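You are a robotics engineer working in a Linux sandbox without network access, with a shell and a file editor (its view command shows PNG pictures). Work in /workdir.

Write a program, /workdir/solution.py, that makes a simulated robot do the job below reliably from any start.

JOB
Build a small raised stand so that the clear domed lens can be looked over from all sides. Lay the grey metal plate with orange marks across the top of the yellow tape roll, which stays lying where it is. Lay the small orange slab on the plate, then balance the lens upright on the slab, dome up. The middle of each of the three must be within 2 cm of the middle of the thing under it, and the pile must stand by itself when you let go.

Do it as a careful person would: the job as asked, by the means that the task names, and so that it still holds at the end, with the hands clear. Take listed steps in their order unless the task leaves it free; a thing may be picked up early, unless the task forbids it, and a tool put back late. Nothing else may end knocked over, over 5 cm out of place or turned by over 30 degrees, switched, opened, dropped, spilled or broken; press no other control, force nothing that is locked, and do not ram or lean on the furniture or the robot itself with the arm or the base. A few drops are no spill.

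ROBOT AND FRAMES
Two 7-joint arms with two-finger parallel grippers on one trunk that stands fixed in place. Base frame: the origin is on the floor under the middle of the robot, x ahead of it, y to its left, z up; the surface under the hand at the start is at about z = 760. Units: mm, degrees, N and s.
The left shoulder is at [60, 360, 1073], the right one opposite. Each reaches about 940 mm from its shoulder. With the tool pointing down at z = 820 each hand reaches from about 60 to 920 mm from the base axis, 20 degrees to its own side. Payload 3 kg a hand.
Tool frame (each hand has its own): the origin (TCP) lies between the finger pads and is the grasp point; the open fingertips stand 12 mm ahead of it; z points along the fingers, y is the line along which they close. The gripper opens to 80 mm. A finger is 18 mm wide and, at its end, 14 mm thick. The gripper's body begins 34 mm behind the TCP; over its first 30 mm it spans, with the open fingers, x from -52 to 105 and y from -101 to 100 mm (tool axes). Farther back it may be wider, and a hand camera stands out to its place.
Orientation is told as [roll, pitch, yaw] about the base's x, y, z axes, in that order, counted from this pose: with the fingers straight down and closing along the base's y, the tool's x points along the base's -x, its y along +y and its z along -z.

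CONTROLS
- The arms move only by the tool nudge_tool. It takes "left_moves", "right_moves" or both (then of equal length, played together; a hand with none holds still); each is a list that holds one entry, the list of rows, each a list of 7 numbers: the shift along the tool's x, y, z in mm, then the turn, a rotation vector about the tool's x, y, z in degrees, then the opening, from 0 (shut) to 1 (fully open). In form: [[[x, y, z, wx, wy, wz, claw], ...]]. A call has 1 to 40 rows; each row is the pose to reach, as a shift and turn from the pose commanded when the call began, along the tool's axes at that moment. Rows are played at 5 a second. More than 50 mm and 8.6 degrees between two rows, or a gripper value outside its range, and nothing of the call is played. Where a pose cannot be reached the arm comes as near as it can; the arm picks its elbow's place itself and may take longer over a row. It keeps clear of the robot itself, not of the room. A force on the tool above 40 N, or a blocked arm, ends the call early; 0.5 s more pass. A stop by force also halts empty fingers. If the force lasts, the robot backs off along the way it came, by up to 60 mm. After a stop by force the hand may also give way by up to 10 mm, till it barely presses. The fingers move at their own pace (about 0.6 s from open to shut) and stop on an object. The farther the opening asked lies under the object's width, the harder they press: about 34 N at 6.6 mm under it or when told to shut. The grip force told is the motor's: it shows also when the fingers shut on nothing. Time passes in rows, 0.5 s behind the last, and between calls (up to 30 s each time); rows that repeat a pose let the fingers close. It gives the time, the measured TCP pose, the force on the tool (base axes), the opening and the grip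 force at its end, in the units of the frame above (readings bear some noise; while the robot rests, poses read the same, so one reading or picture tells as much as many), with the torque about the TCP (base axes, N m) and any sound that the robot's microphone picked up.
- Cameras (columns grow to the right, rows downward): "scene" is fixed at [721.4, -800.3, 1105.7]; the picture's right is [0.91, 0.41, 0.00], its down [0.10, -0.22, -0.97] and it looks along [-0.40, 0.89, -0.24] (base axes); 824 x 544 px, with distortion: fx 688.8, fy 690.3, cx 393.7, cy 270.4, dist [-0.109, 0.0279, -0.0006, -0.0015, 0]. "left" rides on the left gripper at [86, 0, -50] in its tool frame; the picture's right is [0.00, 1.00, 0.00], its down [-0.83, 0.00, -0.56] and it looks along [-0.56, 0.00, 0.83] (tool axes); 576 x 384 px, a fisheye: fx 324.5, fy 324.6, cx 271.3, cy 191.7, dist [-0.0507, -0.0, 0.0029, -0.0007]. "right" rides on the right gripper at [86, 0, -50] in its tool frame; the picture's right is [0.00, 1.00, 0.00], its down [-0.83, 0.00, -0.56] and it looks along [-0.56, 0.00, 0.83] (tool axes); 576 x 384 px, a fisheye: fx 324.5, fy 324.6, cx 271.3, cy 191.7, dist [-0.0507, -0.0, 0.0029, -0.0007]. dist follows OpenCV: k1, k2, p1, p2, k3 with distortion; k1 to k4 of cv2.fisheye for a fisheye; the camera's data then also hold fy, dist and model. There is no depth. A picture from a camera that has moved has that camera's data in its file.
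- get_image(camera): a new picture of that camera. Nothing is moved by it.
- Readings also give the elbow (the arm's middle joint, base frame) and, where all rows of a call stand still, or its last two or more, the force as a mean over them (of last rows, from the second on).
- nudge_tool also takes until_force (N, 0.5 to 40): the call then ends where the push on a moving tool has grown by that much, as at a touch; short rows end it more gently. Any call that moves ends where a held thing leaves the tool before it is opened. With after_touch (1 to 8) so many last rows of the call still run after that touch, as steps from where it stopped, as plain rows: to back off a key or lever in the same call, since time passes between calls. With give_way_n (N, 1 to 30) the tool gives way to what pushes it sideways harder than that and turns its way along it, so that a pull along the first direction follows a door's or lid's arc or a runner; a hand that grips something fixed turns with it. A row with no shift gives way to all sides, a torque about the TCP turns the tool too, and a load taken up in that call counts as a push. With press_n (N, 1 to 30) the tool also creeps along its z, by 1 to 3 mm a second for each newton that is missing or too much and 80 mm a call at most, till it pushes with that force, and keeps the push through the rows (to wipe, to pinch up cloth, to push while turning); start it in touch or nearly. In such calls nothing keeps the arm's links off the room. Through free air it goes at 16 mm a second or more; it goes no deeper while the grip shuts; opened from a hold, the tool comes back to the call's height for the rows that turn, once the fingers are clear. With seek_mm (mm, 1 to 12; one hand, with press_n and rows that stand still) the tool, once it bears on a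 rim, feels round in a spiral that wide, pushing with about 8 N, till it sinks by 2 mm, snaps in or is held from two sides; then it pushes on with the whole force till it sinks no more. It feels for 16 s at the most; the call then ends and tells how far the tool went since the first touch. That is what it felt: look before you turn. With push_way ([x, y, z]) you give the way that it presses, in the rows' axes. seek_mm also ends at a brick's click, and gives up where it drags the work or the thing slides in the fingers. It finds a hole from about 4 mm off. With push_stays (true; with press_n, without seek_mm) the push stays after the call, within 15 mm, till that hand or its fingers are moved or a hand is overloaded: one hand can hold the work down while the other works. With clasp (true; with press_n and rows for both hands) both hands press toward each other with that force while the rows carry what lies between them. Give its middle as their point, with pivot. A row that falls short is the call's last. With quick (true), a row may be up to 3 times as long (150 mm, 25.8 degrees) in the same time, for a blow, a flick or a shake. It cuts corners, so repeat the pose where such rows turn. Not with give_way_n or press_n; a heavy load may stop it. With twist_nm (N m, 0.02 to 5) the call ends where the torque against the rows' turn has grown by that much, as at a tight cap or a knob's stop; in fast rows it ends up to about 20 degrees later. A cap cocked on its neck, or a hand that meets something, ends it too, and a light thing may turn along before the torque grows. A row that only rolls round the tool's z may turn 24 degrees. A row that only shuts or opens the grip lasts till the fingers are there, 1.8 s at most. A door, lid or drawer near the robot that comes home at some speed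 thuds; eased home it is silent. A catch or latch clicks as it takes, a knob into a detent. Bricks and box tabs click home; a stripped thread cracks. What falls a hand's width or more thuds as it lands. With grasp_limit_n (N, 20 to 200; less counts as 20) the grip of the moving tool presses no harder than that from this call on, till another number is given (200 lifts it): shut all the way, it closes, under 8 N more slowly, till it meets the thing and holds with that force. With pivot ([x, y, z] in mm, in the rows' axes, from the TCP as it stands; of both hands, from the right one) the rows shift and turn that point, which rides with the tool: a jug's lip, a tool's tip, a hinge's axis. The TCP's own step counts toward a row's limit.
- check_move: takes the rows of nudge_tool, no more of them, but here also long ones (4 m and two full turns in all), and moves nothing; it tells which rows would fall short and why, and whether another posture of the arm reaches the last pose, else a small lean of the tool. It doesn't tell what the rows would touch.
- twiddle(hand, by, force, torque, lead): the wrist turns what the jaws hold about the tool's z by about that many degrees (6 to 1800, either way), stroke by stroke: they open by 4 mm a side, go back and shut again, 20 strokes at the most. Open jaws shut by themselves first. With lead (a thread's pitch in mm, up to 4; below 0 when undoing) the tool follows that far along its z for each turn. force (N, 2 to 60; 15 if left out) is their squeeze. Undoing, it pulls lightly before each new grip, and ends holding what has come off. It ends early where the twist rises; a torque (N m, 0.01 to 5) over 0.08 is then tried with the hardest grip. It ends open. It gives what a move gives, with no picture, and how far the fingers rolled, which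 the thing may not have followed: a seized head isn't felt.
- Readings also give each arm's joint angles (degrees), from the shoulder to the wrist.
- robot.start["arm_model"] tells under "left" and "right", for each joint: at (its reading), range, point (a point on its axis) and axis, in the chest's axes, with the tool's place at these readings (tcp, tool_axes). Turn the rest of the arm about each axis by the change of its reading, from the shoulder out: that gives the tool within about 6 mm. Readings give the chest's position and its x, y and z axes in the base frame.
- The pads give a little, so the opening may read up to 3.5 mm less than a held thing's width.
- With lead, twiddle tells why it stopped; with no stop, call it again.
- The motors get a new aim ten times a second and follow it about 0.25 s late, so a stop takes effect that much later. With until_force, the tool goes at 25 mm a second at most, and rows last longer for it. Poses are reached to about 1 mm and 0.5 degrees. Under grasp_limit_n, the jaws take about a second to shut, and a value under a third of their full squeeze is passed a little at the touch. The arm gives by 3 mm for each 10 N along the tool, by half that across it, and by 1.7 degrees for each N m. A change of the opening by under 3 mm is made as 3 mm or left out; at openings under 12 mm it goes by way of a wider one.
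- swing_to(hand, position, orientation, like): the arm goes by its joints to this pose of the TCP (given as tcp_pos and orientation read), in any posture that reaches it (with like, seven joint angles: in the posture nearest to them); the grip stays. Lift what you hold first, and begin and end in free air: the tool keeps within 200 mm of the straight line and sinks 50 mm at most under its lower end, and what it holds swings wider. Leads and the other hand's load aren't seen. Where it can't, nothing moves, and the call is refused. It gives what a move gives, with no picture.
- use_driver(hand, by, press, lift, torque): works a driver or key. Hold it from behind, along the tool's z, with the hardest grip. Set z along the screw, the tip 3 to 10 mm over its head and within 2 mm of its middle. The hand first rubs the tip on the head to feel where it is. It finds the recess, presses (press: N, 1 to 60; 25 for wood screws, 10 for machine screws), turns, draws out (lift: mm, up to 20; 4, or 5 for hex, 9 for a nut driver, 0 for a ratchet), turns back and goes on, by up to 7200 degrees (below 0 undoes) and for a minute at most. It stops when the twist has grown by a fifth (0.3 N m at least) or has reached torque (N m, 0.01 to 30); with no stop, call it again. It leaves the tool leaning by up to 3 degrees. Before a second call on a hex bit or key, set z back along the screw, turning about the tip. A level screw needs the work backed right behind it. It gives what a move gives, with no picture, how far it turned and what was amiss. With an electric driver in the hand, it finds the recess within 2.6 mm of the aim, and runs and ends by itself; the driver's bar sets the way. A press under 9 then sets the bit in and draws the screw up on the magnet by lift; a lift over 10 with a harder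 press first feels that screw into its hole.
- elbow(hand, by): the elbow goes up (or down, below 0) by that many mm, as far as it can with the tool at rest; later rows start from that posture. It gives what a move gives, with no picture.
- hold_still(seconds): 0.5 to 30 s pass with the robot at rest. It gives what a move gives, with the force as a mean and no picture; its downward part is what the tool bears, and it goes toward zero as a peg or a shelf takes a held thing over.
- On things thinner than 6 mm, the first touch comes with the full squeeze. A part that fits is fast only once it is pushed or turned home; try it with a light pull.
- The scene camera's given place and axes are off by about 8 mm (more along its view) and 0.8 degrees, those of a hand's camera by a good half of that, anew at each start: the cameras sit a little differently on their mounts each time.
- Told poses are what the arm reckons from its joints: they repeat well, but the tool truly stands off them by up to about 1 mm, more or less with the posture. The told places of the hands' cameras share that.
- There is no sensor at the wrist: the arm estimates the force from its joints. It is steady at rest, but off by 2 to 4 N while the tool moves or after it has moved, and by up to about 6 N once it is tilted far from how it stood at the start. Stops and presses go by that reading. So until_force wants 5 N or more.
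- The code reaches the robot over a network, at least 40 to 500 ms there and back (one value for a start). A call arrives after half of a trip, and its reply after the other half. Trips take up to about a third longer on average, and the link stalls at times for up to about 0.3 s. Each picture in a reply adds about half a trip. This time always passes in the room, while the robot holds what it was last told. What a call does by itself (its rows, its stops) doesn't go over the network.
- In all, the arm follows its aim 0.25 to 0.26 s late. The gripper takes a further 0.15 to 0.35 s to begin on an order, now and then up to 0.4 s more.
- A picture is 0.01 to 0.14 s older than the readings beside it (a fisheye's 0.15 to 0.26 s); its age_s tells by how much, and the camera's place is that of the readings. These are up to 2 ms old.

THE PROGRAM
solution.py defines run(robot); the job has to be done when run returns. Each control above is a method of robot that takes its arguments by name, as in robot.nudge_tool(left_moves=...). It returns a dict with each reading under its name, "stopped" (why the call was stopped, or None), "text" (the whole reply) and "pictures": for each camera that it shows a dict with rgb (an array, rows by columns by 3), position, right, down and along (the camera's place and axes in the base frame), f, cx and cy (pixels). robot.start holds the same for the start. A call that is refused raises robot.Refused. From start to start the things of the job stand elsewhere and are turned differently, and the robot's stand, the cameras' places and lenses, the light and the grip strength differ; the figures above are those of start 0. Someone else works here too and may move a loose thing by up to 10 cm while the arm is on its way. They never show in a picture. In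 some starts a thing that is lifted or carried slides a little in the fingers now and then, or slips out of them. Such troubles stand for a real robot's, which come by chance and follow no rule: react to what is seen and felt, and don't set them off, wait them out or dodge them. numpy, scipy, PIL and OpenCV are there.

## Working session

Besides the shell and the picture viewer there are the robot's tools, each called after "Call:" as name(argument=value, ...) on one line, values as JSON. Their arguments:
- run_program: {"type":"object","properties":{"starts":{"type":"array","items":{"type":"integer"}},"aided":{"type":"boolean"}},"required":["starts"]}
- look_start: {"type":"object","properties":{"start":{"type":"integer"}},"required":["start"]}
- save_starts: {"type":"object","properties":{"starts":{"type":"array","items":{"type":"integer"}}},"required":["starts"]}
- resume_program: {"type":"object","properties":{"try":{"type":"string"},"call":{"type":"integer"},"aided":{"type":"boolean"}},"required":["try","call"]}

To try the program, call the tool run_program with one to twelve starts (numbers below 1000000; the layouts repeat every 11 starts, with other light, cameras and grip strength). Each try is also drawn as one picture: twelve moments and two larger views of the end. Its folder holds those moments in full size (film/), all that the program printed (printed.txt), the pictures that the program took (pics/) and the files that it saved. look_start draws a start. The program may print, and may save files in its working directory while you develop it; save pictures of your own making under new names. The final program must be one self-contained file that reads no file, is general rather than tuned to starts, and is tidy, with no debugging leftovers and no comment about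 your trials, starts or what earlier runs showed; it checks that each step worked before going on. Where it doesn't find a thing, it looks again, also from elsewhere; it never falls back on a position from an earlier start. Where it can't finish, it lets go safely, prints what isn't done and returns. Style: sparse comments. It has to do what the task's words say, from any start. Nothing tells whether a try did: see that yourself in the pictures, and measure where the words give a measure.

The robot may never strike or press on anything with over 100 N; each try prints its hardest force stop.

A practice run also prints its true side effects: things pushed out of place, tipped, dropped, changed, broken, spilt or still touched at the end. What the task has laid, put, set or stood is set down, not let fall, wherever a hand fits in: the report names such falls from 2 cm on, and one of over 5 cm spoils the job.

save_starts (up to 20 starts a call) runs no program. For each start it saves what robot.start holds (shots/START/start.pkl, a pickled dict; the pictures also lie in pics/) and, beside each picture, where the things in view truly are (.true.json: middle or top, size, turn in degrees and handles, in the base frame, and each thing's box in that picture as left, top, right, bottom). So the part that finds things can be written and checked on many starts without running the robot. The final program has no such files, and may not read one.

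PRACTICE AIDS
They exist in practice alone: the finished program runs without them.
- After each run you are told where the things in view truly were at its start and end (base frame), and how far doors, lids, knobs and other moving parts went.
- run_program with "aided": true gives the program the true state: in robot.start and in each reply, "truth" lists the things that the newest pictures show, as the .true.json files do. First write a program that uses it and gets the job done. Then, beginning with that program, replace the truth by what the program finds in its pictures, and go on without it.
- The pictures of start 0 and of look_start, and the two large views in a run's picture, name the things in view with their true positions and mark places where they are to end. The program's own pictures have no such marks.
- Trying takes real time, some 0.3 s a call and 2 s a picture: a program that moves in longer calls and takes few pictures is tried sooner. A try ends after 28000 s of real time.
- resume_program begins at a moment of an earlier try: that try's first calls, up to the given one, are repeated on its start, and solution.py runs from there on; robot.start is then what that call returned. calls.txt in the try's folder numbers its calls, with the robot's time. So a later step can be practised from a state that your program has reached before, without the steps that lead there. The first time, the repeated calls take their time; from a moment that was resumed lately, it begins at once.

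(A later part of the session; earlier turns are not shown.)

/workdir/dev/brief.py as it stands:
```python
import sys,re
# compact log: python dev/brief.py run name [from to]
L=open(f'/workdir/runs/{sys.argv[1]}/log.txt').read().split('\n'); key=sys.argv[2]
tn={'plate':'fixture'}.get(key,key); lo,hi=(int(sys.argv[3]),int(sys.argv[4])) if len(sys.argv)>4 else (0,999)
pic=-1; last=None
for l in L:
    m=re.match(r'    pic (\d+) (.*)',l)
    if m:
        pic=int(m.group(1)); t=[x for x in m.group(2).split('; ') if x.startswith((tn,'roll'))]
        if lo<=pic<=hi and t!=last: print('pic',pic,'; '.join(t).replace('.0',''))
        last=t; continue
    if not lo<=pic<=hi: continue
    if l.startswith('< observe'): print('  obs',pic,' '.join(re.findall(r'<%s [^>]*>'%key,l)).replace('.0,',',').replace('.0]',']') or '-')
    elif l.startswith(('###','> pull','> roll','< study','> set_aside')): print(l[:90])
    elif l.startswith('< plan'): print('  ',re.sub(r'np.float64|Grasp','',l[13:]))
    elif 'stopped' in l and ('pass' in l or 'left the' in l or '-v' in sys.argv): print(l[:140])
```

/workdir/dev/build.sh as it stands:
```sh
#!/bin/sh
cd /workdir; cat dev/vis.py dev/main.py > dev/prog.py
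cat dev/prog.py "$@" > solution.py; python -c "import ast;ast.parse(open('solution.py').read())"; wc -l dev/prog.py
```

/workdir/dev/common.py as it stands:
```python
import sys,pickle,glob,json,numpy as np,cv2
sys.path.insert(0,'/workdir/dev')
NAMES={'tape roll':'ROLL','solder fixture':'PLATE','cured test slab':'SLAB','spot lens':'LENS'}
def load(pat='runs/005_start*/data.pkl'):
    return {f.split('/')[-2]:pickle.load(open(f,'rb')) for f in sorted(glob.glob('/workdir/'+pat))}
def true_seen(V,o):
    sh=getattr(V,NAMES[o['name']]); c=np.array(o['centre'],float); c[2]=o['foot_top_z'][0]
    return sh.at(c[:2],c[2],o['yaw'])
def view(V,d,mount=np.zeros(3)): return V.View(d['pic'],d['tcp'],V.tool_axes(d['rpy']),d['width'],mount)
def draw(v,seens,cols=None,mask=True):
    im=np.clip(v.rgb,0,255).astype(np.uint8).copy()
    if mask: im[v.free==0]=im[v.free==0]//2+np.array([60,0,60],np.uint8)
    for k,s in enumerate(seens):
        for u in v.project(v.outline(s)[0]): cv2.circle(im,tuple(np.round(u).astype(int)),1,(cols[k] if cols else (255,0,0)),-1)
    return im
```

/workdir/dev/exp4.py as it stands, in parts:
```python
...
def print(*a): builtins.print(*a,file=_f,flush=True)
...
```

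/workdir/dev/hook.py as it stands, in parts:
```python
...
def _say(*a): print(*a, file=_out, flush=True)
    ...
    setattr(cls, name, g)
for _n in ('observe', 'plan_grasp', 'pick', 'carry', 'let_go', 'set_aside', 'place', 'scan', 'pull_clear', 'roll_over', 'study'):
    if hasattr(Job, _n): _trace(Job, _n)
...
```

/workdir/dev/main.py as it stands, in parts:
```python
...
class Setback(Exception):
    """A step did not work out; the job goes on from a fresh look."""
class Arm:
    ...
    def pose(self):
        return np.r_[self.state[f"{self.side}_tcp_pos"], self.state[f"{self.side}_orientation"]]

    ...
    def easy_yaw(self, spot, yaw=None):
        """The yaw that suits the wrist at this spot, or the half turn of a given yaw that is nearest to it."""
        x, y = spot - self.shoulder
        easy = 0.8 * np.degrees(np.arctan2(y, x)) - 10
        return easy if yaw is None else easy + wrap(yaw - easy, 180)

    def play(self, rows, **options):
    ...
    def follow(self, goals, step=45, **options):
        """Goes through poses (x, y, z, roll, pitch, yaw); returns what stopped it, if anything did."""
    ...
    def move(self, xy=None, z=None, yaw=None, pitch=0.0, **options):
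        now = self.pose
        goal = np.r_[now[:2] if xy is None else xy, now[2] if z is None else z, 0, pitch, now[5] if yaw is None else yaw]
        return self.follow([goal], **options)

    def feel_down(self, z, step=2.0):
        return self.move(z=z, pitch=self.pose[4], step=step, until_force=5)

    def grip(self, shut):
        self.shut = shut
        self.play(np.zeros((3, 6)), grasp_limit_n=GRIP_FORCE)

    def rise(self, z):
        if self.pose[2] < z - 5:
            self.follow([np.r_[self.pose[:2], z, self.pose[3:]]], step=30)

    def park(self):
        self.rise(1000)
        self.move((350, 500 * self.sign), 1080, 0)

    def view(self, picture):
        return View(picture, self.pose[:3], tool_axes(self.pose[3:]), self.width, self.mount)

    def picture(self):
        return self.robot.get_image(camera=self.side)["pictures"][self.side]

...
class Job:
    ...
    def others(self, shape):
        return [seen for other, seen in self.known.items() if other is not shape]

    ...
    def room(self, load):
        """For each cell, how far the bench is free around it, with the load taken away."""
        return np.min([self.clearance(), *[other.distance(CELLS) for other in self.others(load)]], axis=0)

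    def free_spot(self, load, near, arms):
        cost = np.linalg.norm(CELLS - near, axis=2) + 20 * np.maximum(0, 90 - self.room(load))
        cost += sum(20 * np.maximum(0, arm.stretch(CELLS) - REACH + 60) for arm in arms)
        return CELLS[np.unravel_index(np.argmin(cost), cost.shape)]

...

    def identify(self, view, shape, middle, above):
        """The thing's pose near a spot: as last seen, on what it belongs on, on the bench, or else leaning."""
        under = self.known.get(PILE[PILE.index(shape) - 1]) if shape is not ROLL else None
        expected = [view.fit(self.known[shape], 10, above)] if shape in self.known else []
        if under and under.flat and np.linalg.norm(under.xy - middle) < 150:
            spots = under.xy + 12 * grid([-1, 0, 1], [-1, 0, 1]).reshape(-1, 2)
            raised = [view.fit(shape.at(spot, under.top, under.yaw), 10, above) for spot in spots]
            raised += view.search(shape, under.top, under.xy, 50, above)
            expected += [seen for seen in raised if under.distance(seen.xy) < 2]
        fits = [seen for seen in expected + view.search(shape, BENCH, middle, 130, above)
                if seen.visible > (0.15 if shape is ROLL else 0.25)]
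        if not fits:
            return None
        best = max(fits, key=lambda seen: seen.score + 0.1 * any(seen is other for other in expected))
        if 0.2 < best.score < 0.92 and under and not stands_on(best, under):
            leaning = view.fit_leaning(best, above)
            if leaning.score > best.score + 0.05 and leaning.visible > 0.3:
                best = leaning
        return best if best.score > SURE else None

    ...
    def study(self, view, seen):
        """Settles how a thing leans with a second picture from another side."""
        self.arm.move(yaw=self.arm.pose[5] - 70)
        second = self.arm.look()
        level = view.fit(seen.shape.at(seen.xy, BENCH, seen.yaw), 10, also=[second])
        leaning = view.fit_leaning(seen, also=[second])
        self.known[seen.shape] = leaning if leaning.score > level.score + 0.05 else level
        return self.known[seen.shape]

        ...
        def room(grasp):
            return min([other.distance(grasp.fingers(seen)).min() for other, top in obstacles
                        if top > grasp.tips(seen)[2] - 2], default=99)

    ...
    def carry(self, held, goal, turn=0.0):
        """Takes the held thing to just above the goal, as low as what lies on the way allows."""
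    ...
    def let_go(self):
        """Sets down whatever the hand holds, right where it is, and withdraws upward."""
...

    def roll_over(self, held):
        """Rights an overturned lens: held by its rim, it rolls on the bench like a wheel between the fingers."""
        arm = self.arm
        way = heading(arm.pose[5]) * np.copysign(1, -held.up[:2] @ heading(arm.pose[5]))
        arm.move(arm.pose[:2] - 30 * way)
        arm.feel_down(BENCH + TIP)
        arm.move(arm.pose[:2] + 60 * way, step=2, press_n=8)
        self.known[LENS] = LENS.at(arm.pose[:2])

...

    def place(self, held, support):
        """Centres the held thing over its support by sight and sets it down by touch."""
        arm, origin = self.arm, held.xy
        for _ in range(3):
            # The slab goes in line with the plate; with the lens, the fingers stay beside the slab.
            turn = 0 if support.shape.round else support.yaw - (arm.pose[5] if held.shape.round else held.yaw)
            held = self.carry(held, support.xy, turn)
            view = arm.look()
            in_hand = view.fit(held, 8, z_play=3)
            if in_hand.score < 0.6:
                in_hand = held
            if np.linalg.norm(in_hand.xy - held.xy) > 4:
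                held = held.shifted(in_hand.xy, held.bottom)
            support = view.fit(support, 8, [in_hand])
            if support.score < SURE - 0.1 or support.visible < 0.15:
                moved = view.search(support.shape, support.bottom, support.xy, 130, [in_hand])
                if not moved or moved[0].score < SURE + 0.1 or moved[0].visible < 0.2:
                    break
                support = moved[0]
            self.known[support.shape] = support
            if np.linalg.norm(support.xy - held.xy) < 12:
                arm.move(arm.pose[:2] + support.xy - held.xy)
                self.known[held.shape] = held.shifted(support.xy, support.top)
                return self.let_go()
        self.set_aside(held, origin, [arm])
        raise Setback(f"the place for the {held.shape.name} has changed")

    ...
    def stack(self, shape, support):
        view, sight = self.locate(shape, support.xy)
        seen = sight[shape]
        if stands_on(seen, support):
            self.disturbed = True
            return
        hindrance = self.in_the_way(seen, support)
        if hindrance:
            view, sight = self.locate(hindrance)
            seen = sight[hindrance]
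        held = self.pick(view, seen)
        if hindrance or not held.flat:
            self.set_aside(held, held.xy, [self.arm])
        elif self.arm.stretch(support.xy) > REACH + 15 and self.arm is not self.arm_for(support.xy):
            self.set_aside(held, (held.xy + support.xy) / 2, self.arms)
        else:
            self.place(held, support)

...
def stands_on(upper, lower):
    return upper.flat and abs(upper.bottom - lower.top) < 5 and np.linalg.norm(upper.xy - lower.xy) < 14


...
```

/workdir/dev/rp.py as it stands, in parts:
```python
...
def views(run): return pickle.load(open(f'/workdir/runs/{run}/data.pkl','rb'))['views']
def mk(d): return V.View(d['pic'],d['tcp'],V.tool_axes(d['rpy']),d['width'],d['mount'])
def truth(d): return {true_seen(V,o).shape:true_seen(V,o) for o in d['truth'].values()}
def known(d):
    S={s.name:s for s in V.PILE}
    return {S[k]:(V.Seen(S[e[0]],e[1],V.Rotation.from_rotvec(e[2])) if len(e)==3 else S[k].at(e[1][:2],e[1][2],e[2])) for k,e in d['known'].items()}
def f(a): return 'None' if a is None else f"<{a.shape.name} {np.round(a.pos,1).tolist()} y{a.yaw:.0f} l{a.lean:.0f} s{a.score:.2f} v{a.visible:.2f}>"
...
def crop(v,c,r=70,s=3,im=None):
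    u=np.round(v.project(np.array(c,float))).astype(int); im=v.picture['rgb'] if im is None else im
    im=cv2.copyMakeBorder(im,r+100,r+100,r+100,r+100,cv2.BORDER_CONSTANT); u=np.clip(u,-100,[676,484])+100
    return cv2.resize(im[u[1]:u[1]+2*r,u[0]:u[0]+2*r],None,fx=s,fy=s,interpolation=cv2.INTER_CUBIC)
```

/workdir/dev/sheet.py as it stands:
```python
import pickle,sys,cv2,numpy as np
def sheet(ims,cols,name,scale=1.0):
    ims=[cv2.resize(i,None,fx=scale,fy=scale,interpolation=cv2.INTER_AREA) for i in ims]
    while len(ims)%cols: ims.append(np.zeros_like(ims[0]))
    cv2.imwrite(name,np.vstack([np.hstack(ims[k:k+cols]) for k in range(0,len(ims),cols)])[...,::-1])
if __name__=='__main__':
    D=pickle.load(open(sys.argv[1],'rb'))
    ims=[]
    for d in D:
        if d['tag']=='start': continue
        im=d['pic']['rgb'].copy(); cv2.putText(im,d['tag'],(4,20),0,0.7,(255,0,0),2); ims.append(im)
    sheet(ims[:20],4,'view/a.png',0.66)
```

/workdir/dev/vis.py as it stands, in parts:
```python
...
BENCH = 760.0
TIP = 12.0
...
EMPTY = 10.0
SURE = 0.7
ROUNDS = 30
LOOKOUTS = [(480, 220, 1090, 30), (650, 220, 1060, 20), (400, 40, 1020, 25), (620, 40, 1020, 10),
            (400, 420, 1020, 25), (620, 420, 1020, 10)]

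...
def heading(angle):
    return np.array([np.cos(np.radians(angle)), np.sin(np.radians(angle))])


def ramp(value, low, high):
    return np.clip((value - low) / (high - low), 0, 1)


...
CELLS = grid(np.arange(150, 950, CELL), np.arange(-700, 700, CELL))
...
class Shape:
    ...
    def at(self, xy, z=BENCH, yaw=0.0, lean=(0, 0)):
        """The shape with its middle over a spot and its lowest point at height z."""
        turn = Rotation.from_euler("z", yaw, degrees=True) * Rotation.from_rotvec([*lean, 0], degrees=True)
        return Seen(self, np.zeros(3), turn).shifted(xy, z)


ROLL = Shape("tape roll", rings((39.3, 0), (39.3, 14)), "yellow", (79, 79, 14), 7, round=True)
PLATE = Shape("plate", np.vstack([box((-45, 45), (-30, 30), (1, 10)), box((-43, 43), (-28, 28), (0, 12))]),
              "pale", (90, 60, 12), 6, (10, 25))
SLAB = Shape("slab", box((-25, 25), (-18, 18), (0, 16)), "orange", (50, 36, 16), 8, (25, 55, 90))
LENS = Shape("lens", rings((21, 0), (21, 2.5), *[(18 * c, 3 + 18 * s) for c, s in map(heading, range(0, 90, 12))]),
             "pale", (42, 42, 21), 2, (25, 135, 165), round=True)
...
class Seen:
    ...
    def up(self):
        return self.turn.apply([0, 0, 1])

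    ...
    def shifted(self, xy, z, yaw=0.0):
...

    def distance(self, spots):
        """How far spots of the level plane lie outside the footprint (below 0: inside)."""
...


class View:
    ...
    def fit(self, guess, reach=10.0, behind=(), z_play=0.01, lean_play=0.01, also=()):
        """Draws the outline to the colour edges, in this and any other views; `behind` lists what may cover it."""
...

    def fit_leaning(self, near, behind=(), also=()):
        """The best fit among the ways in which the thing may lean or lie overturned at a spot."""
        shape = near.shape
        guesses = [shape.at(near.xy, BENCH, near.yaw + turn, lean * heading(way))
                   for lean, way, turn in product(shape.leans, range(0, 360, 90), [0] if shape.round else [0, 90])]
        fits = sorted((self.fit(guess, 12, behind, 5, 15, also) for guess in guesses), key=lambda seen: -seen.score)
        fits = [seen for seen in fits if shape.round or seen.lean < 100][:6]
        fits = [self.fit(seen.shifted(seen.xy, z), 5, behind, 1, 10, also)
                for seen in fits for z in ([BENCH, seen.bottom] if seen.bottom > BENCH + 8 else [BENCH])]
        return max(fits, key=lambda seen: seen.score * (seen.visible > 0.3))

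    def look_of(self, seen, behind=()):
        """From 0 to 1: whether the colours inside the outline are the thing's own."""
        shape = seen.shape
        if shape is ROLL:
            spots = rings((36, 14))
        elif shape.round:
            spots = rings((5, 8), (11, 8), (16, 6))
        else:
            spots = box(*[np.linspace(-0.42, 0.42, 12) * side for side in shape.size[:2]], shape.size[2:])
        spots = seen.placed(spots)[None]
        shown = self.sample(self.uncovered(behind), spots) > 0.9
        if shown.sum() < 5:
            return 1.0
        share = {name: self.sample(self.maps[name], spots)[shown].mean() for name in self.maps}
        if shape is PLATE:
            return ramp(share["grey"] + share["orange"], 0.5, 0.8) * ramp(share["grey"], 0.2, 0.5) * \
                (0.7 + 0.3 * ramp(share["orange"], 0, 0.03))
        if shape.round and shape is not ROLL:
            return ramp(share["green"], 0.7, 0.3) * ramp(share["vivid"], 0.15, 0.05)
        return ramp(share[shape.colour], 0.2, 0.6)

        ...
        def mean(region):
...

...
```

```bash
cd /workdir && cat > /tmp/c.py <<'EOF'
import sys; sys.path.insert(0,'/workdir/dev')
from rp import *
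ims=[]
for run,k in [('008_start40',12),('008_start41',16),('011_start35',18),('011_start35',19),('011_start36',9),('011_start36',19)]:
    d=views(run)[k]; v=mk(d); job=V.Job.__new__(V.Job); job.known=known(d)
    s=job.identify(v,V.LENS,np.array(d['tcp'][:2]),[])
    print(run,k,'known',f(job.known[V.LENS]),'got',f(s), 'under',f(job.known[V.SLAB]))
    ims.append(crop(v,s.pos,r=70,s=2,im=draw(v,[s])))
sheet(ims,3,'view/a.png')
EOF
python /tmp/c.py
```

```text
008_start40 12 known <lens [569.6, -233.0, 781.4] y-0 l0 s0.00 v0.00> got <lens [627.1, -222.5, 763.9] y6 l24 s0.75 v0.60> under <slab [504.1, -142.7, 759.9] y6 l0 s0.00 v0.00>
008_start41 16 known <lens [450.3, 10.3, 775.9] y60 l0 s0.00 v0.00> got <lens [453.8, 6.7, 795.2] y-0 l21 s0.82 v1.00> under <slab [450.3, 10.3, 759.9] y91 l0 s0.00 v0.00>
011_start35 18 known <lens [671.6, -26.9, 760.0] y-0 l0 s0.00 v0.00> got <lens [683.7, 30.1, 781.6] y9 l33 s1.00 v1.00> under <slab [658.7, -44.0, 786.1] y180 l0 s0.00 v0.00>
011_start35 19 known <lens [684.7, 31.0, 780.0] y0 l0 s0.00 v0.00> got <lens [686.9, 33.0, 780.0] y0 l0 s0.94 v1.00> under <slab [657.8, -43.9, 786.0] y0 l0 s0.00 v0.00>
011_start36 9 known <lens [258.6, -45.9, 760.0] y-0 l0 s0.00 v0.00> got <lens [527.7, -99.7, 780.9] y-89 l167 s0.72 v1.00> under <slab [419.2, 12.0, 760.0] y125 l0 s0.00 v0.00>
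011_start36 19 known <lens [396.7, -108.3, 760.0] y0 l0 s0.00 v0.00> got <lens [394.2, -113.3, 781.6] y7 l19 s0.92 v1.00> under <slab [497.1, -110.6, 786.1] y1 l0 s0.00 v0.00>
```

View /workdir/view/a.png

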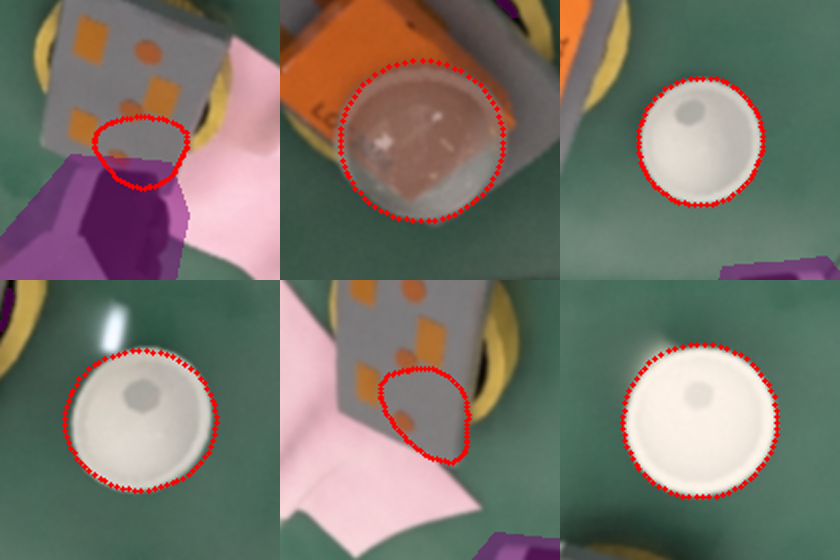

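```bash
cd /workdir && python - <<'EOF'
s=open('dev/vis.py').read()
def rep(a,b,n=1):
    global s
    assert s.count(a)>=1,a
    s=s.replace(a,b)
old=s[s.index('    def fit_leaning'):s.index('    def look_of')]
rep(old,'''    def fit_leaning(self, near, levels, behind=(), also=()):
        """The best fit among the ways in which the thing may lean or lie overturned on one of the levels."""
        shape, best = near.shape, []
        leans = [lean * heading(way) for lean in shape.leans for way in range(0, 360, 90)]
        for z in levels:
            fits = [self.fit(shape.at(near.xy, z, near.yaw + turn, lean), 12, behind, 3, 15, also)
                    for lean, turn in product(leans, [0] if shape.round else [0, 90])]
            fits = sorted(fits, key=lambda seen: -seen.score * (shape.round or seen.lean < 100))[:6]
            fits = [self.fit(seen.shifted(seen.xy, z), 5, behind, 1, 10, also) for seen in fits]
            best += [replace(seen, score=seen.score * ramp(abs(seen.bottom - z), 8, 3) * (seen.visible > 0.3))
                     for seen in fits]
        return max(best, key=lambda seen: seen.score)

''')
open('dev/vis.py','w').write(s)
s=open('dev/main.py').read()
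rep('''        if 0.2 < best.score < 0.92 and under and not stands_on(best, under):
            leaning = view.fit_leaning(best, above)
            if leaning.score > best.score + 0.05 and leaning.visible > 0.3:
''','''        if 0.2 < best.score < 0.93 and under and not stands_on(best, under):
            leaning = view.fit_leaning(best, self.levels(best), above)
            if leaning.score > max(best.score + 0.05, 0.82):
''')
rep('''    def identify(''','''    def levels(self, seen):
        """The heights that the thing's lowest point may rest at."""
        return [BENCH] + [other.top for other in self.others(seen.shape)
                          if other.flat and other.distance(seen.xy) < seen.shape.radius - 5]

    def identify(''')
rep('view.fit_leaning(seen, also=[second])','view.fit_leaning(seen, self.levels(seen), also=[second])')
open('dev/main.py','w').write(s)
EOF
dev/build.sh; OMP_NUM_THREADS=1 python dev/tall.py '007*' '008*' '009*' '011*'
cat > dev/resume.py <<'EOF'


# ---- resume from a built pile with the lens off it ----
_ainit = Arm.__init__
def _ai(self, robot, side):
    robot.start.setdefault("arm_model", {s: {"point": [[60, y, 1073]]} for s, y in (("left", 360), ("right", -360))})
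    _ainit(self, robot, side)
Arm.__init__ = _ai
_sv = Job.survey
def _survey(self):
    self.robot.start["pictures"] = {a.side: a.picture() for a in self.arms}
    _sv(self)
Job.survey = _survey
EOF
dev/build.sh dev/hook.py dev/resume.py
```

```text
884 dev/prog.py
008_start35 13 slow 3.3
008_start36 9 slow 2.9
008_start41 16 lens e[0, 0, -15] l173/0 s0.88 v1.00 at 7
008_start41 16 slow 3.5
008_start43 8 slow 2.9
009_start46 7 slow 2.7
009_start46 8 slow 2.8
009_start46 16 slow 2.6
009_start46 33 plate e[-3, -1, 11] l24/10 s0.97 v0.57 at 79
011_start35 19 lens e[-6, -4, 19] l0/134 s0.94 v1.00 at 1
011_start36 9 slow 2.8
011_start36 18 lens e[-3, 5, 1] l0/164 s0.92 v0.35 at 98
011_start43 8 slow 3.0
884 dev/prog.py
```

Call:
resume_program(try="011_start35", call=70, aided=true)

```text
start 35: the program ran to its end; ended at 176 s after 43 calls; force stops 0; side effects: lens tipped; picture: runs/013_start35/film.png
truly, at the start (base frame, mm): solder fixture middle [396.0, -308.0, 766.0], turned 180.0 degrees; tape roll middle [666.0, -44.0, 767.0], turned 107.0 degrees; cured test slab middle [393.0, -129.0, 768.0], turned 111.0 degrees; spot lens middle [470.0, -37.0, 770.0], turned 2.0 degrees; neon offcut middle [711.0, 277.0, 763.0]; neon offcut middle [721.0, 356.0, 766.0]; wiping cloth middle [536.0, 339.0, 761.0], its own corners [[511.0, 470.0, 761.0], [413.0, 299.0, 761.0], [558.0, 213.0, 761.0], [656.0, 384.0, 761.0]], 100% lying open; neon strip middle [574.0, 299.0, 769.0], turned -111.0 degrees; wiping cloth middle [644.0, -191.0, 763.0], its own corners [[641.0, -76.0, 761.0], [536.0, -236.0, 761.0], [654.0, -305.0, 761.0], [747.0, -157.0, 761.0]], 95% lying open; neon strip middle [552.0, 303.0, 769.0], turned -112.0 degrees; neon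 strip middle [537.0, 326.0, 769.0], turned -113.0 degrees; neon strip middle [571.0, 347.0, 784.0], turned -94.0 degrees; neon strip middle [515.0, 331.0, 769.0], turned -115.0 degrees; neon strip middle [541.0, 350.0, 784.0], turned -97.0 degrees; neon strip middle [512.0, 353.0, 784.0], turned -99.0 degrees; neon strip middle [500.0, 354.0, 769.0], turned -116.0 degrees
truly, at the end (base frame, mm): solder fixture middle [664.0, -43.0, 780.0], turned 180.0 degrees; tape roll middle [667.0, -43.0, 767.0], turned 107.0 degrees; cured test slab middle [661.0, -44.0, 794.0], turned 179.0 degrees; spot lens middle [693.0, 37.0, 772.0], turned -107.0 degrees; neon strip middle [512.0, 353.0, 784.0], turned -99.0 degrees; neon strip middle [477.0, 359.0, 769.0], turned -117.0 degrees; neon strip middle [541.0, 350.0, 784.0], turned -97.0 degrees; neon strip middle [500.0, 354.0, 769.0], turned -116.0 degrees; neon strip middle [515.0, 331.0, 769.0], turned -115.0 degrees; neon strip middle [571.0, 347.0, 784.0], turned -94.0 degrees; neon strip middle [537.0, 326.0, 769.0], turned -113.0 degrees; wiping cloth middle [536.0, 339.0, 761.0], its own corners [[511.0, 470.0, 761.0], [413.0, 299.0, 761.0], [558.0, 213.0, 761.0], [656.0, 384.0, 761.0]], 100% lying open; neon strip middle [552.0, 303.0, 769.0], turned -112.0 degrees; neon strip middle [574.0, 299.0, 769.0], turned -111.0 degrees
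truly, parts that move: plunger can dish slides from 0 (shut) to 14 (open) mm: -0 at the start, -0 to -0 on the way, -0 at the end
Giving up: the tape roll was not found.
Not done: the plate is not in place on the tape roll.
Not done: the slab is not in place on the plate.
Not done: the lens is not in place on the slab.
```

```bash
cd /workdir && cat >> dev/resume.py <<'EOF'
def _survey2(self):
    _survey(self)
    T = {}
    for d in _V: T.update(d['truth'])
    for n, sh in (('tape roll', ROLL), ('solder fixture', PLATE), ('cured test slab', SLAB)):
        self.known[sh] = sh.at(np.array(T[n]['centre'][:2]), T[n]['foot_top_z'][0], T[n]['yaw'])
    self.known[LENS] = LENS.at(self.known[ROLL].xy + [15, 15])
Job.survey = _survey2
ROUNDS = 5
EOF
dev/build.sh dev/hook.py dev/resume.py
```

```text
884 dev/prog.py
```

Call:
resume_program(try="011_start35", call=70, aided=true)

```text
start 35: the program ran to its end; ended at 434 s after 176 calls; force stops 0; side effects: lens tipped; picture: runs/014_start35/film.png
truly, at the start (base frame, mm): solder fixture middle [396.0, -308.0, 766.0], turned 180.0 degrees; tape roll middle [666.0, -44.0, 767.0], turned 107.0 degrees; cured test slab middle [393.0, -129.0, 768.0], turned 111.0 degrees; spot lens middle [470.0, -37.0, 770.0], turned 2.0 degrees; neon offcut middle [711.0, 277.0, 763.0]; neon offcut middle [721.0, 356.0, 766.0]; wiping cloth middle [536.0, 339.0, 761.0], its own corners [[511.0, 470.0, 761.0], [413.0, 299.0, 761.0], [558.0, 213.0, 761.0], [656.0, 384.0, 761.0]], 100% lying open; neon strip middle [574.0, 299.0, 769.0], turned -111.0 degrees; wiping cloth middle [644.0, -191.0, 763.0], its own corners [[641.0, -76.0, 761.0], [536.0, -236.0, 761.0], [654.0, -305.0, 761.0], [747.0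, -157.0, 761.0]], 95% lying open; neon strip middle [552.0, 303.0, 769.0], turned -112.0 degrees; neon strip middle [537.0, 326.0, 769.0], turned -113.0 degrees; neon strip middle [571.0, 347.0, 784.0], turned -94.0 degrees; neon strip middle [515.0, 331.0, 769.0], turned -115.0 degrees; neon strip middle [541.0, 350.0, 784.0], turned -97.0 degrees; neon strip middle [512.0, 353.0, 784.0], turned -99.0 degrees; neon strip middle [500.0, 354.0, 769.0], turned -116.0 degrees
truly, at the end (base frame, mm): solder fixture middle [664.0, -43.0, 780.0], turned 180.0 degrees; tape roll middle [667.0, -43.0, 767.0], turned 107.0 degrees; cured test slab middle [661.0, -44.0, 794.0], turned 179.0 degrees; spot lens middle [596.0, 62.0, 772.0], turned -109.0 degrees; neon strip middle [512.0, 353.0, 784.0], turned -99.0 degrees; neon strip middle [477.0, 359.0, 769.0], turned -117.0 degrees; neon strip middle [541.0, 350.0, 784.0], turned -97.0 degrees; neon strip middle [500.0, 354.0, 769.0], turned -116.0 degrees; neon strip middle [515.0, 331.0, 769.0], turned -115.0 degrees; neon strip middle [571.0, 347.0, 784.0], turned -94.0 degrees; neon strip middle [537.0, 326.0, 769.0], turned -113.0 degrees; wiping cloth middle [536.0, 339.0, 761.0], its own corners [[511.0, 470.0, 761.0], [413.0, 299.0, 761.0], [558.0, 213.0, 761.0], [656.0, 384.0, 761.0]], 100% lying open; neon strip middle [552.0, 303.0, 769.0], turned -112.0 degrees; neon strip middle [574.0, 299.0, 769.0], turned -111.0 degrees
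truly, parts that move: plunger can dish slides from 0 (shut) to 14 (open) mm: -0 at the start, -0 to -0 on the way, -0 at the end
Giving up: the tape roll was not found.
The plate lies on the tape roll, 2 mm from its middle.
The slab lies on the plate, 5 mm from its middle.
Not done: the lens is not in place on the slab.
```

```bash
cd /workdir && python dev/brief.py 014_start35 lens 5 99; grep -A8 "> roll_over" runs/014_start35/log.txt | cut -c1-170 | head -30
```

```text
  obs 6 <lens [685.1, 31.8, 781.2] y-102 l145d40 s0.99 v1.00>
  obs 7 <lens [686.3, 33.7, 780.4] y34 l135d46 s1.00 v1.00>
< study <lens [687.1, 33.1, 779.6] y-107 l135d45 s0.99 v1.00>
   (turn=150, width=42, gap=10, slide=0, height=-3)
> set_aside [<lens [686.8, 30.3, 779.6] y-107 l135d45 s1.00 v1.00>, [687.8, 31.3], [left]]
> roll_over [<lens [709.1, 78.4, 803.5] y-107 l135d45 s1.00 v1.00>]
pic 10 roll [667, -43, 767] y107 t0; lens [692, 64, 772] y-107 t134
  obs 10 <lens [684.6, 57.6, 781] y89 l139d46 s1.00 v1.00>
  obs 11 <lens [685.5, 59.8, 780.2] y102 l135d46 s1.00 v1.00>
< study <lens [686.1, 59.4, 779.4] y-6 l135d47 s0.99 v1.00>
   (turn=50, width=42, gap=10, slide=0, height=-3)
> set_aside [<lens [685.8, 57.7, 779.4] y-6 l135d47 s1.00 v1.00>, [686.7, 58.7], [left]]
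> roll_over [<lens [689.3, 84.2, 803.5] y-6 l135d47 s1.00 v1.00>]
pic 14 roll [667, -43, 767] y107 t0; lens [672, 68, 772] y-108 t134
  obs 14 <lens [665.5, 61.7, 780.9] y-51 l142d63 s1.00 v1.00>
  obs 15 <lens [666.9, 63.8, 780.3] y-80 l135d44 s1.00 v1.00>
< study <lens [666.7, 63.9, 780.1] y-17 l134d46 s0.99 v1.00>
   (turn=60, width=42, gap=10, slide=0, height=-3)
> set_aside [<lens [664.9, 62.2, 780.1] y-17 l134d46 s0.99 v1.00>, [665.9, 63.2], [left]]
> roll_over [<lens [664.2, 89.0, 804.3] y-17 l134d46 s0.99 v1.00>]
pic 18 roll [667, -43, 767] y107 t0; lens [648, 75, 772] y-109 t134
  obs 18 <lens [641.6, 68.7, 780.7] y-162 l139d88 s1.00 v1.00>
  obs 19 <lens [643.3, 71.2, 780.3] y-88 l135d43 s1.00 v1.00>
< study <lens [642.9, 71.1, 781.1] y-6 l135d45 s1.00 v1.00>
   (turn=50, width=42, gap=10, slide=0, height=-3)
> set_aside [<lens [642.1, 69.4, 781.1] y-6 l135d45 s0.99 v1.00>, [643.1, 70.4], [left]]
> roll_over [<lens [639.2, 83.6, 804.1] y-6 l135d45 s0.99 v1.00>]
pic 22 roll [667, -43, 767] y107 t0; lens [620, 68, 772] y-109 t134
  obs 22 <lens [613.1, 62.8, 780.5] y84 l136d49 s1.00 v1.00>
  obs 23 <lens [612.7, 63.3, 780.4] y-78 l136d46 s1.00 v1.00>
< study <lens [613.8, 64.3, 778.7] y-16 l135d46 s0.98 v1.00>
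   (turn=60, width=42, gap=10, slide=0, height=-3)
> set_aside [<lens [614.7, 62.9, 778.7] y-16 l135d46 s0.99 v1.00>, [615.7, 63.9], [right]]
> roll_over [<lens [613.1, 78.7, 804.2] y-16 l135d46 s0.99 v1.00>]
pic 26 roll [667, -43, 767] y107 t0; lens [596, 62, 772] y-109 t134
  obs 26 <lens [588.3, 55.6, 780.4] y89 l137d47 s1.00 v1.00>
> roll_over [<lens [709.1, 78.4, 803.5] y-107 l135d45 s1.00 v1.00>]
    t142.7 l [732.2, 100.3, 809.2, 0.0, 0.2, 42.3] w40.0 F[-1.2, 0.8, 0.3] 
    t147.3 l [732.9, 100.5, 784.7, 0.0, 0.2, 42.3] w40.0 F[0.0, -0.3, 1.3] 
    t147.3 l [732.9, 100.5, 784.7, 0.0, 0.2, 42.3] w40.0 F[0.0, -0.3, 1.3] stopped in row 15 (left hand): the force on the tool changed
    t151.9 l [705.2, 74.6, 784.9, 0.0, -0.4, 42.5] w40.0 F[2.9, 5.2, 6.7] 
    t154.5 l [688.6, 59.7, 784.8, 0.0, -0.4, 42.5] w40.0 F[3.3, 4.4, 6.7] 
> let_go []
    t156.8 l [686.8, 59.3, 784.9, 0.4, 0.1, 42.5] w40.0 F[0.7, 1.4, -0.8] 
    t156.8 l [686.8, 59.3, 784.9, 0.4, 0.1, 42.5] w40.0 F[0.7, 1.4, -0.8] stopped in row 2 (left hand): the force on the tool changed 
--
> roll_over [<lens [689.3, 84.2, 803.5] y-6 l135d47 s1.00 v1.00>]
    t198.1 l [711.0, 104.8, 808.5, -0.3, 0.0, 44.0] w40.0 F[-1.3, 0.4, 0.1] 
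    t202.9 l [712.0, 105.5, 784.4, -0.2, 0.1, 44.1] w39.8 F[-0.8, -0.1, 0.7] 
    t202.9 l [712.0, 105.5, 784.4, -0.2, 0.1, 44.1] w39.8 F[-0.8, -0.1, 0.7] stopped in row 15 (left hand): the force on the tool changed
    t207.5 l [685.2, 79.3, 784.4, -0.3, -0.2, 44.2] w39.8 F[3.0, 3.1, 7.7] 
    t210.1 l [668.4, 64.0, 784.3, 0.0, 0.0, 44.0] w39.8 F[3.4, 3.7, 8.3] 
> let_go []
    t212.3 l [666.7, 62.3, 784.2, 0.4, 0.3, 43.8] w39.8 F[0.5, 1.1, 0.9] 
    t212.3 l [666.7, 62.3, 784.2, 0.4, 0.3, 43.8] w39.8 F[0.5, 1.1, 0.9] stopped in row 2 (left hand): the force on the tool changed 
--
> roll_over [<lens [664.2, 89.0, 804.3] y-17 l134d46 s0.99 v1.00>]
    t253.8 l [686.0, 110.3, 809.4, 0.2, -0.1, 43.1] w40.0 F[-0.7, 0.1, -1.8] 
    t258.4 l [686.7, 110.7, 785.2, 0.3, -0.1, 43.1] w40.0 F[0.1, 0.4, 1.1] 
    t258.4 l [686.7, 110.7, 785.2, 0.3, -0.1, 43.1] w40.0 F[0.1, 0.4, 1.1] stopped in row 15 (left hand): the force on the tool changed
    t263.0 l [660.0, 84.4, 785.2, -0.4, -0.3, 43.2] w40.0 F[2.9, 4.0, 6.2] 
    t265.6 l [643.3, 69.7, 785.3, -0.1, -0.2, 43.0] w40.0 F[4.0, 6.2, 7.9] 
> let_go []
    t268.0 l [641.2, 69.0, 785.2, 0.2, 0.2, 43.0] w40.0 F[0.6, 2.7, -1.3] 
    t268.0 l [641.2, 69.0, 785.2, 0.2, 0.2, 43.0] w40.0 F[0.6, 2.7, -1.3] stopped in row 3 (left hand): the force on the tool changed 
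--
```

```bash
cd /workdir && grep -E "^< observe|^> observe" runs/014_start35/log.txt | sed -n '17,40p' | cut -c1-330
```

```text
> observe [right, [665.7, -43.1], tape roll]
< observe [view, {<lens [613.1, 62.8, 780.5] y84 l136d49 s1.00 v1.00>, <slab [658.7, -44.1, 786.0] y-0 l0d0 s0.98 v1.00>, <plate [663.2, -43.1, 774.0] y0 l0d0 s0.83 v1.00>, <tape roll [665.5, -43.5, 760.0] y107 l0d0 s0.95 v0.29>}]
> observe [right, [618.6, 63.6], lens]
< observe [view, {<lens [612.7, 63.3, 780.4] y-78 l136d46 s1.00 v1.00>, <slab [657.3, -43.0, 786.0] y-2 l0d0 s0.92 v1.00>, <plate [670.6, -46.8, 762.9] y1 l7d-169 s0.90 v0.78>, <tape roll [664.1, -41.6, 760.0] y107 l0d0 s1.00 v0.24>}]
> observe [right, [665.5, -43.5], tape roll]
< observe [view, {<lens [588.3, 55.6, 780.4] y89 l137d47 s1.00 v1.00>, <slab [658.2, -44.1, 786.0] y0 l0d0 s0.98 v1.00>}]
```

```bash
cd /workdir && cat > /tmp/c.py <<'EOF'
import sys; sys.path.insert(0,'/workdir/dev')
from rp import *
ims=[];m=[]
for run,k in [('014_start35',22),('014_start35',23),('014_start35',26)]:
    d=views(run)[k]; v=mk(d); T=truth(d); sl=v.fit(T[V.SLAB]); p=v.fit(T[V.PLATE],10,[sl]); r=v.fit(T[V.ROLL],10,[sl,p]); print(f(sl),f(p),f(r),v.look_of(p,[sl]), 'roll w/o plate',f(v.fit(T[V.ROLL],10,[sl])))
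    ims.append(crop(v,p.pos,r=100,s=2,im=draw(v,[p])))
    m.append(crop(v,p.pos,r=100,s=2,im=cv2.cvtColor(np.clip(v.maps['pale']*80,0,255).astype(np.uint8),cv2.COLOR_GRAY2RGB)))
sheet(ims+m,3,'view/a.png')
EOF
python /tmp/c.py
```

```text
<slab [658.8, -44.1, 786.0] y180 l0 s0.98 v1.00> <plate [663.2, -43.1, 774.0] y-180 l0 s0.69 v1.00> <tape roll [665.5, -43.5, 760.0] y107 l0 s0.95 v0.29> 0.7 roll w/o plate <tape roll [666.1, -43.2, 760.0] y107 l0 s0.22 v0.79>
<slab [657.3, -43.0, 786.0] y179 l0 s0.90 v1.00> <plate [662.8, -43.2, 774.0] y179 l0 s0.68 v0.79> <tape roll [664.3, -41.5, 760.0] y107 l0 s1.00 v0.24> 0.72601575 roll w/o plate <tape roll [664.1, -41.6, 760.0] y107 l0 s0.22 v0.60>
<slab [658.3, -44.1, 786.0] y-180 l0 s0.98 v1.00> <plate [662.9, -43.1, 774.0] y-180 l0 s0.82 v1.00> <tape roll [665.2, -43.5, 760.0] y107 l0 s0.96 v0.28> 0.8342824 roll w/o plate <tape roll [665.3, -43.3, 760.0] y107 l0 s0.23 v0.79>
```

View /workdir/view/a.png

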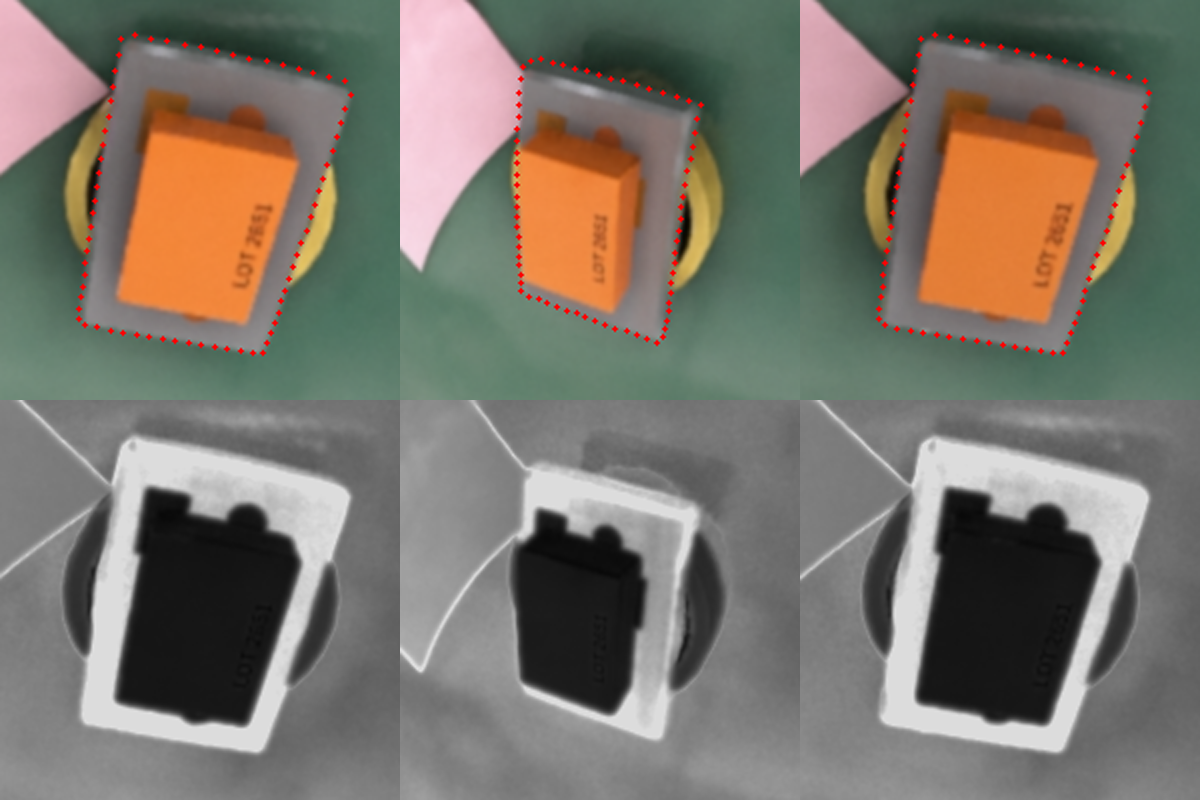

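```bash
cd /workdir && python - <<'EOF'
s=open('dev/vis.py').read()
a='''            return ramp(share["grey"] + share["orange"], 0.5, 0.8) * ramp(share["grey"], 0.2, 0.5) * \\
                (0.7 + 0.3 * ramp(share["orange"], 0, 0.03))
        if shape.round and shape is not ROLL:
'''
b='''            unmarked = ramp(share["orange"], 0.03, 0) * ramp(shown.mean(), 0.7, 0.9)
            grey = ramp(share["grey"] + share["orange"], 0.5, 0.8) * ramp(share["grey"], 0.2, 0.5)
            return grey * (1 - 0.3 * unmarked)
        if shape is LENS:
'''
assert a in s; s=s.replace(a,b); open('dev/vis.py','w').write(s)
EOF
cat > dev/exp5.py <<'EOF'
def _roll(self, held):
    arm = self.arm
    way = heading(arm.pose[5]) * np.copysign(1, -held.up[:2] @ heading(arm.pose[5]))
    arm.play(np.zeros((3, 6)), grasp_limit_n=20)
    for press in (12, 18, 25, 30):
        arm.move(arm.pose[:2] - 25 * way)
        arm.feel_down(BENCH + TIP)
        arm.move(arm.pose[:2] + 25 * way, step=2, press_n=press)
        _say('### press', press, arm.pose[2], arm.width, arm.state[arm.side + '_grip_force'], arm.state[arm.side + '_wrist_force']); arm.picture()
        arm.rise(810)
    raise LookupError('test over')
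Job.roll_over = _roll
EOF
dev/build.sh dev/hook.py dev/resume.py dev/exp5.py
```

```text
885 dev/prog.py
```

Call:
resume_program(try="011_start35", call=70, aided=true)

```text
start 35: the program ran to its end; ended at 191 s after 58 calls; force stops 0; side effects: lens tipped; picture: runs/015_start35/film.png
truly, at the start (base frame, mm): solder fixture middle [396.0, -308.0, 766.0], turned 180.0 degrees; tape roll middle [666.0, -44.0, 767.0], turned 107.0 degrees; cured test slab middle [393.0, -129.0, 768.0], turned 111.0 degrees; spot lens middle [470.0, -37.0, 770.0], turned 2.0 degrees; neon offcut middle [711.0, 277.0, 763.0]; neon offcut middle [721.0, 356.0, 766.0]; wiping cloth middle [536.0, 339.0, 761.0], its own corners [[511.0, 470.0, 761.0], [413.0, 299.0, 761.0], [558.0, 213.0, 761.0], [656.0, 384.0, 761.0]], 100% lying open; neon strip middle [574.0, 299.0, 769.0], turned -111.0 degrees; wiping cloth middle [644.0, -191.0, 763.0], its own corners [[641.0, -76.0, 761.0], [536.0, -236.0, 761.0], [654.0, -305.0, 761.0], [747.0, -157.0, 761.0]], 95% lying open; neon strip middle [552.0, 303.0, 769.0], turned -112.0 degrees; neon strip middle [537.0, 326.0, 769.0], turned -113.0 degrees; neon strip middle [571.0, 347.0, 784.0], turned -94.0 degrees; neon strip middle [515.0, 331.0, 769.0], turned -115.0 degrees; neon strip middle [541.0, 350.0, 784.0], turned -97.0 degrees; neon strip middle [512.0, 353.0, 784.0], turned -99.0 degrees; neon strip middle [500.0, 354.0, 769.0], turned -116.0 degrees
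truly, at the end (base frame, mm): solder fixture middle [664.0, -43.0, 780.0], turned 180.0 degrees; tape roll middle [667.0, -43.0, 767.0], turned 107.0 degrees; cured test slab middle [661.0, -44.0, 794.0], turned 179.0 degrees; spot lens middle [704.0, 99.0, 770.0], turned -114.0 degrees; neon strip middle [512.0, 353.0, 784.0], turned -99.0 degrees; neon strip middle [477.0, 359.0, 769.0], turned -117.0 degrees; neon strip middle [541.0, 350.0, 784.0], turned -97.0 degrees; neon strip middle [500.0, 354.0, 769.0], turned -116.0 degrees; neon strip middle [515.0, 331.0, 769.0], turned -115.0 degrees; neon strip middle [571.0, 347.0, 784.0], turned -94.0 degrees; neon strip middle [537.0, 326.0, 769.0], turned -113.0 degrees; wiping cloth middle [536.0, 339.0, 761.0], its own corners [[511.0, 470.0, 761.0], [413.0, 299.0, 761.0], [558.0, 213.0, 761.0], [656.0, 384.0, 761.0]], 100% lying open; neon strip middle [552.0, 303.0, 769.0], turned -112.0 degrees; neon strip middle [574.0, 299.0, 769.0], turned -111.0 degrees
truly, parts that move: plunger can dish slides from 0 (shut) to 14 (open) mm: -0 at the start, -0 to -0 on the way, -0 at the end
Giving up: test over.
The plate lies on the tape roll, 2 mm from its middle.
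The slab lies on the plate, 5 mm from its middle.
Not done: the lens is not in place on the slab.
```

```bash
cd /workdir && grep -A1 "### press" runs/015_start35/log.txt | sed 's/fixture.*lens/lens/' | cut -c1-170
```

```text
### press 12 784.1 39.6 30.5 [4.3, 7.2, 12.4]
    pic 10 lens [700.0, 93.0, 772.0] y-107 t133
--
### press 18 783.7 39.6 31.6 [5.3, 8.0, 18.5]
    pic 11 lens [702.0, 94.0, 772.0] y-107 t133
--
### press 25 783.4 39.6 31.5 [7.0, 11.1, 24.7]
    pic 12 lens [705.0, 97.0, 773.0] y-101 t122
--
### press 30 783.3 39.6 31.9 [10.0, 12.8, 30.0]
    pic 13 lens [708.0, 98.0, 774.0] y-101 t121
```

```bash
cd /workdir && python - <<'EOF'
s=open('dev/main.py').read()
def rep(a,b,n=1):
    global s
    assert s.count(a)>=1,a
    s=s.replace(a,b)
old=s[s.index('    def roll_over'):s.index('    def place(self')]
rep(old,'''    def turn_over(self, held):
        """Rights an overturned lens: the other hand takes it from the dome's side. Returns it as then held."""
        giver, taker = sorted(self.arms, key=lambda arm: arm is not self.arm)

        def face(arm, back, **options):
            pose = np.r_[MEETING + [0, back * arm.sign, 0], -90 * arm.sign, 70 if arm is giver else -20, 0]
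            return arm.follow([pose], **options)

        lead = giver.pose[2] - held.pos[2]
        giver.rise(MEETING[2])
        taker.opening = 62
        if not (face(giver, lead + 3) or face(taker, 90) or face(taker, 0, step=10)):
            taker.grip(True)
        self.arm, spare = (taker, giver) if taker.shut and taker.width > 30 else (giver, taker)
        spare.opening = 70
        spare.grip(False)
        face(spare, 150, step=25)
        spare.park()
        self.arm.move(yaw=self.arm.easy_yaw(MEETING[:2]))
        if self.arm is giver or taker.width < EMPTY:
            raise Setback("the lens did not pass to the other hand")
        return LENS.at(taker.pose[:2], taker.pose[2] - TIP)

    def set_aside(self, held, near, arms=None):
        """Lays the held thing on a free stretch of bench, as nearly level as the hand can tilt it."""
        if held.shape is LENS and held.lean > 155:
            held = self.turn_over(self.carry(held, MEETING[:2]))
        held = self.carry(held, self.free_spot(held, near, arms or [self.arm]))
        if not held.flat:
            slant = np.degrees(np.arctan2(held.up[:2] @ heading(self.arm.pose[5]), held.up[2]))
            self.arm.move(pitch=np.clip((80 - slant) % 180 - 80, -20, 35))
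        self.let_go()

''')
rep('''    def free_spot(self, load, near, arms):
        cost = np.linalg.norm(CELLS - near, axis=2) + 20 * np.maximum(0, 90 - self.room(load))
''','''    def free_spot(self, held, near, arms):
        wanted = 90 if held.flat else 140
        cost = np.linalg.norm(CELLS - near, axis=2) + 20 * np.maximum(0, wanted - self.room(held.shape))
''')
rep('self.set_aside(held, origin, [arm])','self.set_aside(held, origin)')
rep('self.set_aside(held, held.xy, [self.arm])','self.set_aside(held, held.xy)')
open('dev/main.py','w').write(s)
s=open('dev/vis.py').read()
rep('ROUNDS = 30\n','ROUNDS = 30\nMEETING = np.array([480.0, 0.0, 945.0])\n')
open('dev/vis.py','w').write(s)
EOF
sed -i "s/'roll_over'/'turn_over'/" dev/hook.py; sed -i "s/'> roll'/'> turn'/" dev/brief.py
dev/build.sh dev/hook.py dev/resume.py
```

```text
902 dev/prog.py
```

Call:
resume_program(try="011_start35", call=70, aided=true)

```text
start 35: the program ran to its end; ended at 265 s after 90 calls; force stops 0; side effects: none; picture: runs/016_start35/film.png
truly, at the start (base frame, mm): solder fixture middle [396.0, -308.0, 766.0], turned 180.0 degrees; tape roll middle [666.0, -44.0, 767.0], turned 107.0 degrees; cured test slab middle [393.0, -129.0, 768.0], turned 111.0 degrees; spot lens middle [470.0, -37.0, 770.0], turned 2.0 degrees; neon offcut middle [711.0, 277.0, 763.0]; neon offcut middle [721.0, 356.0, 766.0]; wiping cloth middle [536.0, 339.0, 761.0], its own corners [[511.0, 470.0, 761.0], [413.0, 299.0, 761.0], [558.0, 213.0, 761.0], [656.0, 384.0, 761.0]], 100% lying open; neon strip middle [574.0, 299.0, 769.0], turned -111.0 degrees; wiping cloth middle [644.0, -191.0, 763.0], its own corners [[641.0, -76.0, 761.0], [536.0, -236.0, 761.0],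 [654.0, -305.0, 761.0], [747.0, -157.0, 761.0]], 95% lying open; neon strip middle [552.0, 303.0, 769.0], turned -112.0 degrees; neon strip middle [537.0, 326.0, 769.0], turned -113.0 degrees; neon strip middle [571.0, 347.0, 784.0], turned -94.0 degrees; neon strip middle [515.0, 331.0, 769.0], turned -115.0 degrees; neon strip middle [541.0, 350.0, 784.0], turned -97.0 degrees; neon strip middle [512.0, 353.0, 784.0], turned -99.0 degrees; neon strip middle [500.0, 354.0, 769.0], turned -116.0 degrees
truly, at the end (base frame, mm): solder fixture middle [664.0, -43.0, 780.0], turned 180.0 degrees; tape roll middle [667.0, -43.0, 767.0], turned 107.0 degrees; cured test slab middle [661.0, -44.0, 794.0], turned 179.0 degrees; spot lens middle [659.0, -43.0, 812.0], turned 65.0 degrees; neon strip middle [512.0, 353.0, 784.0], turned -99.0 degrees; neon strip middle [477.0, 359.0, 769.0], turned -117.0 degrees; neon strip middle [541.0, 350.0, 784.0], turned -97.0 degrees; neon strip middle [500.0, 354.0, 769.0], turned -116.0 degrees; neon strip middle [515.0, 331.0, 769.0], turned -115.0 degrees; neon strip middle [571.0, 347.0, 784.0], turned -94.0 degrees; neon strip middle [537.0, 326.0, 769.0], turned -113.0 degrees; wiping cloth middle [536.0, 339.0, 761.0], its own corners [[511.0, 470.0, 761.0], [413.0, 299.0, 761.0], [558.0, 213.0, 761.0], [656.0, 384.0, 761.0]], 100% lying open; neon strip middle [552.0, 303.0, 769.0], turned -112.0 degrees; neon strip middle [574.0, 299.0, 769.0], turned -111.0 degrees
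truly, parts that move: plunger can dish slides from 0 (shut) to 14 (open) mm: -0 at the start, -0 to -0 on the way, -0 at the end
The plate lies on the tape roll, 2 mm from its middle.
The slab lies on the plate, 5 mm from its middle.
The lens lies on the slab, 2 mm from its middle.
```

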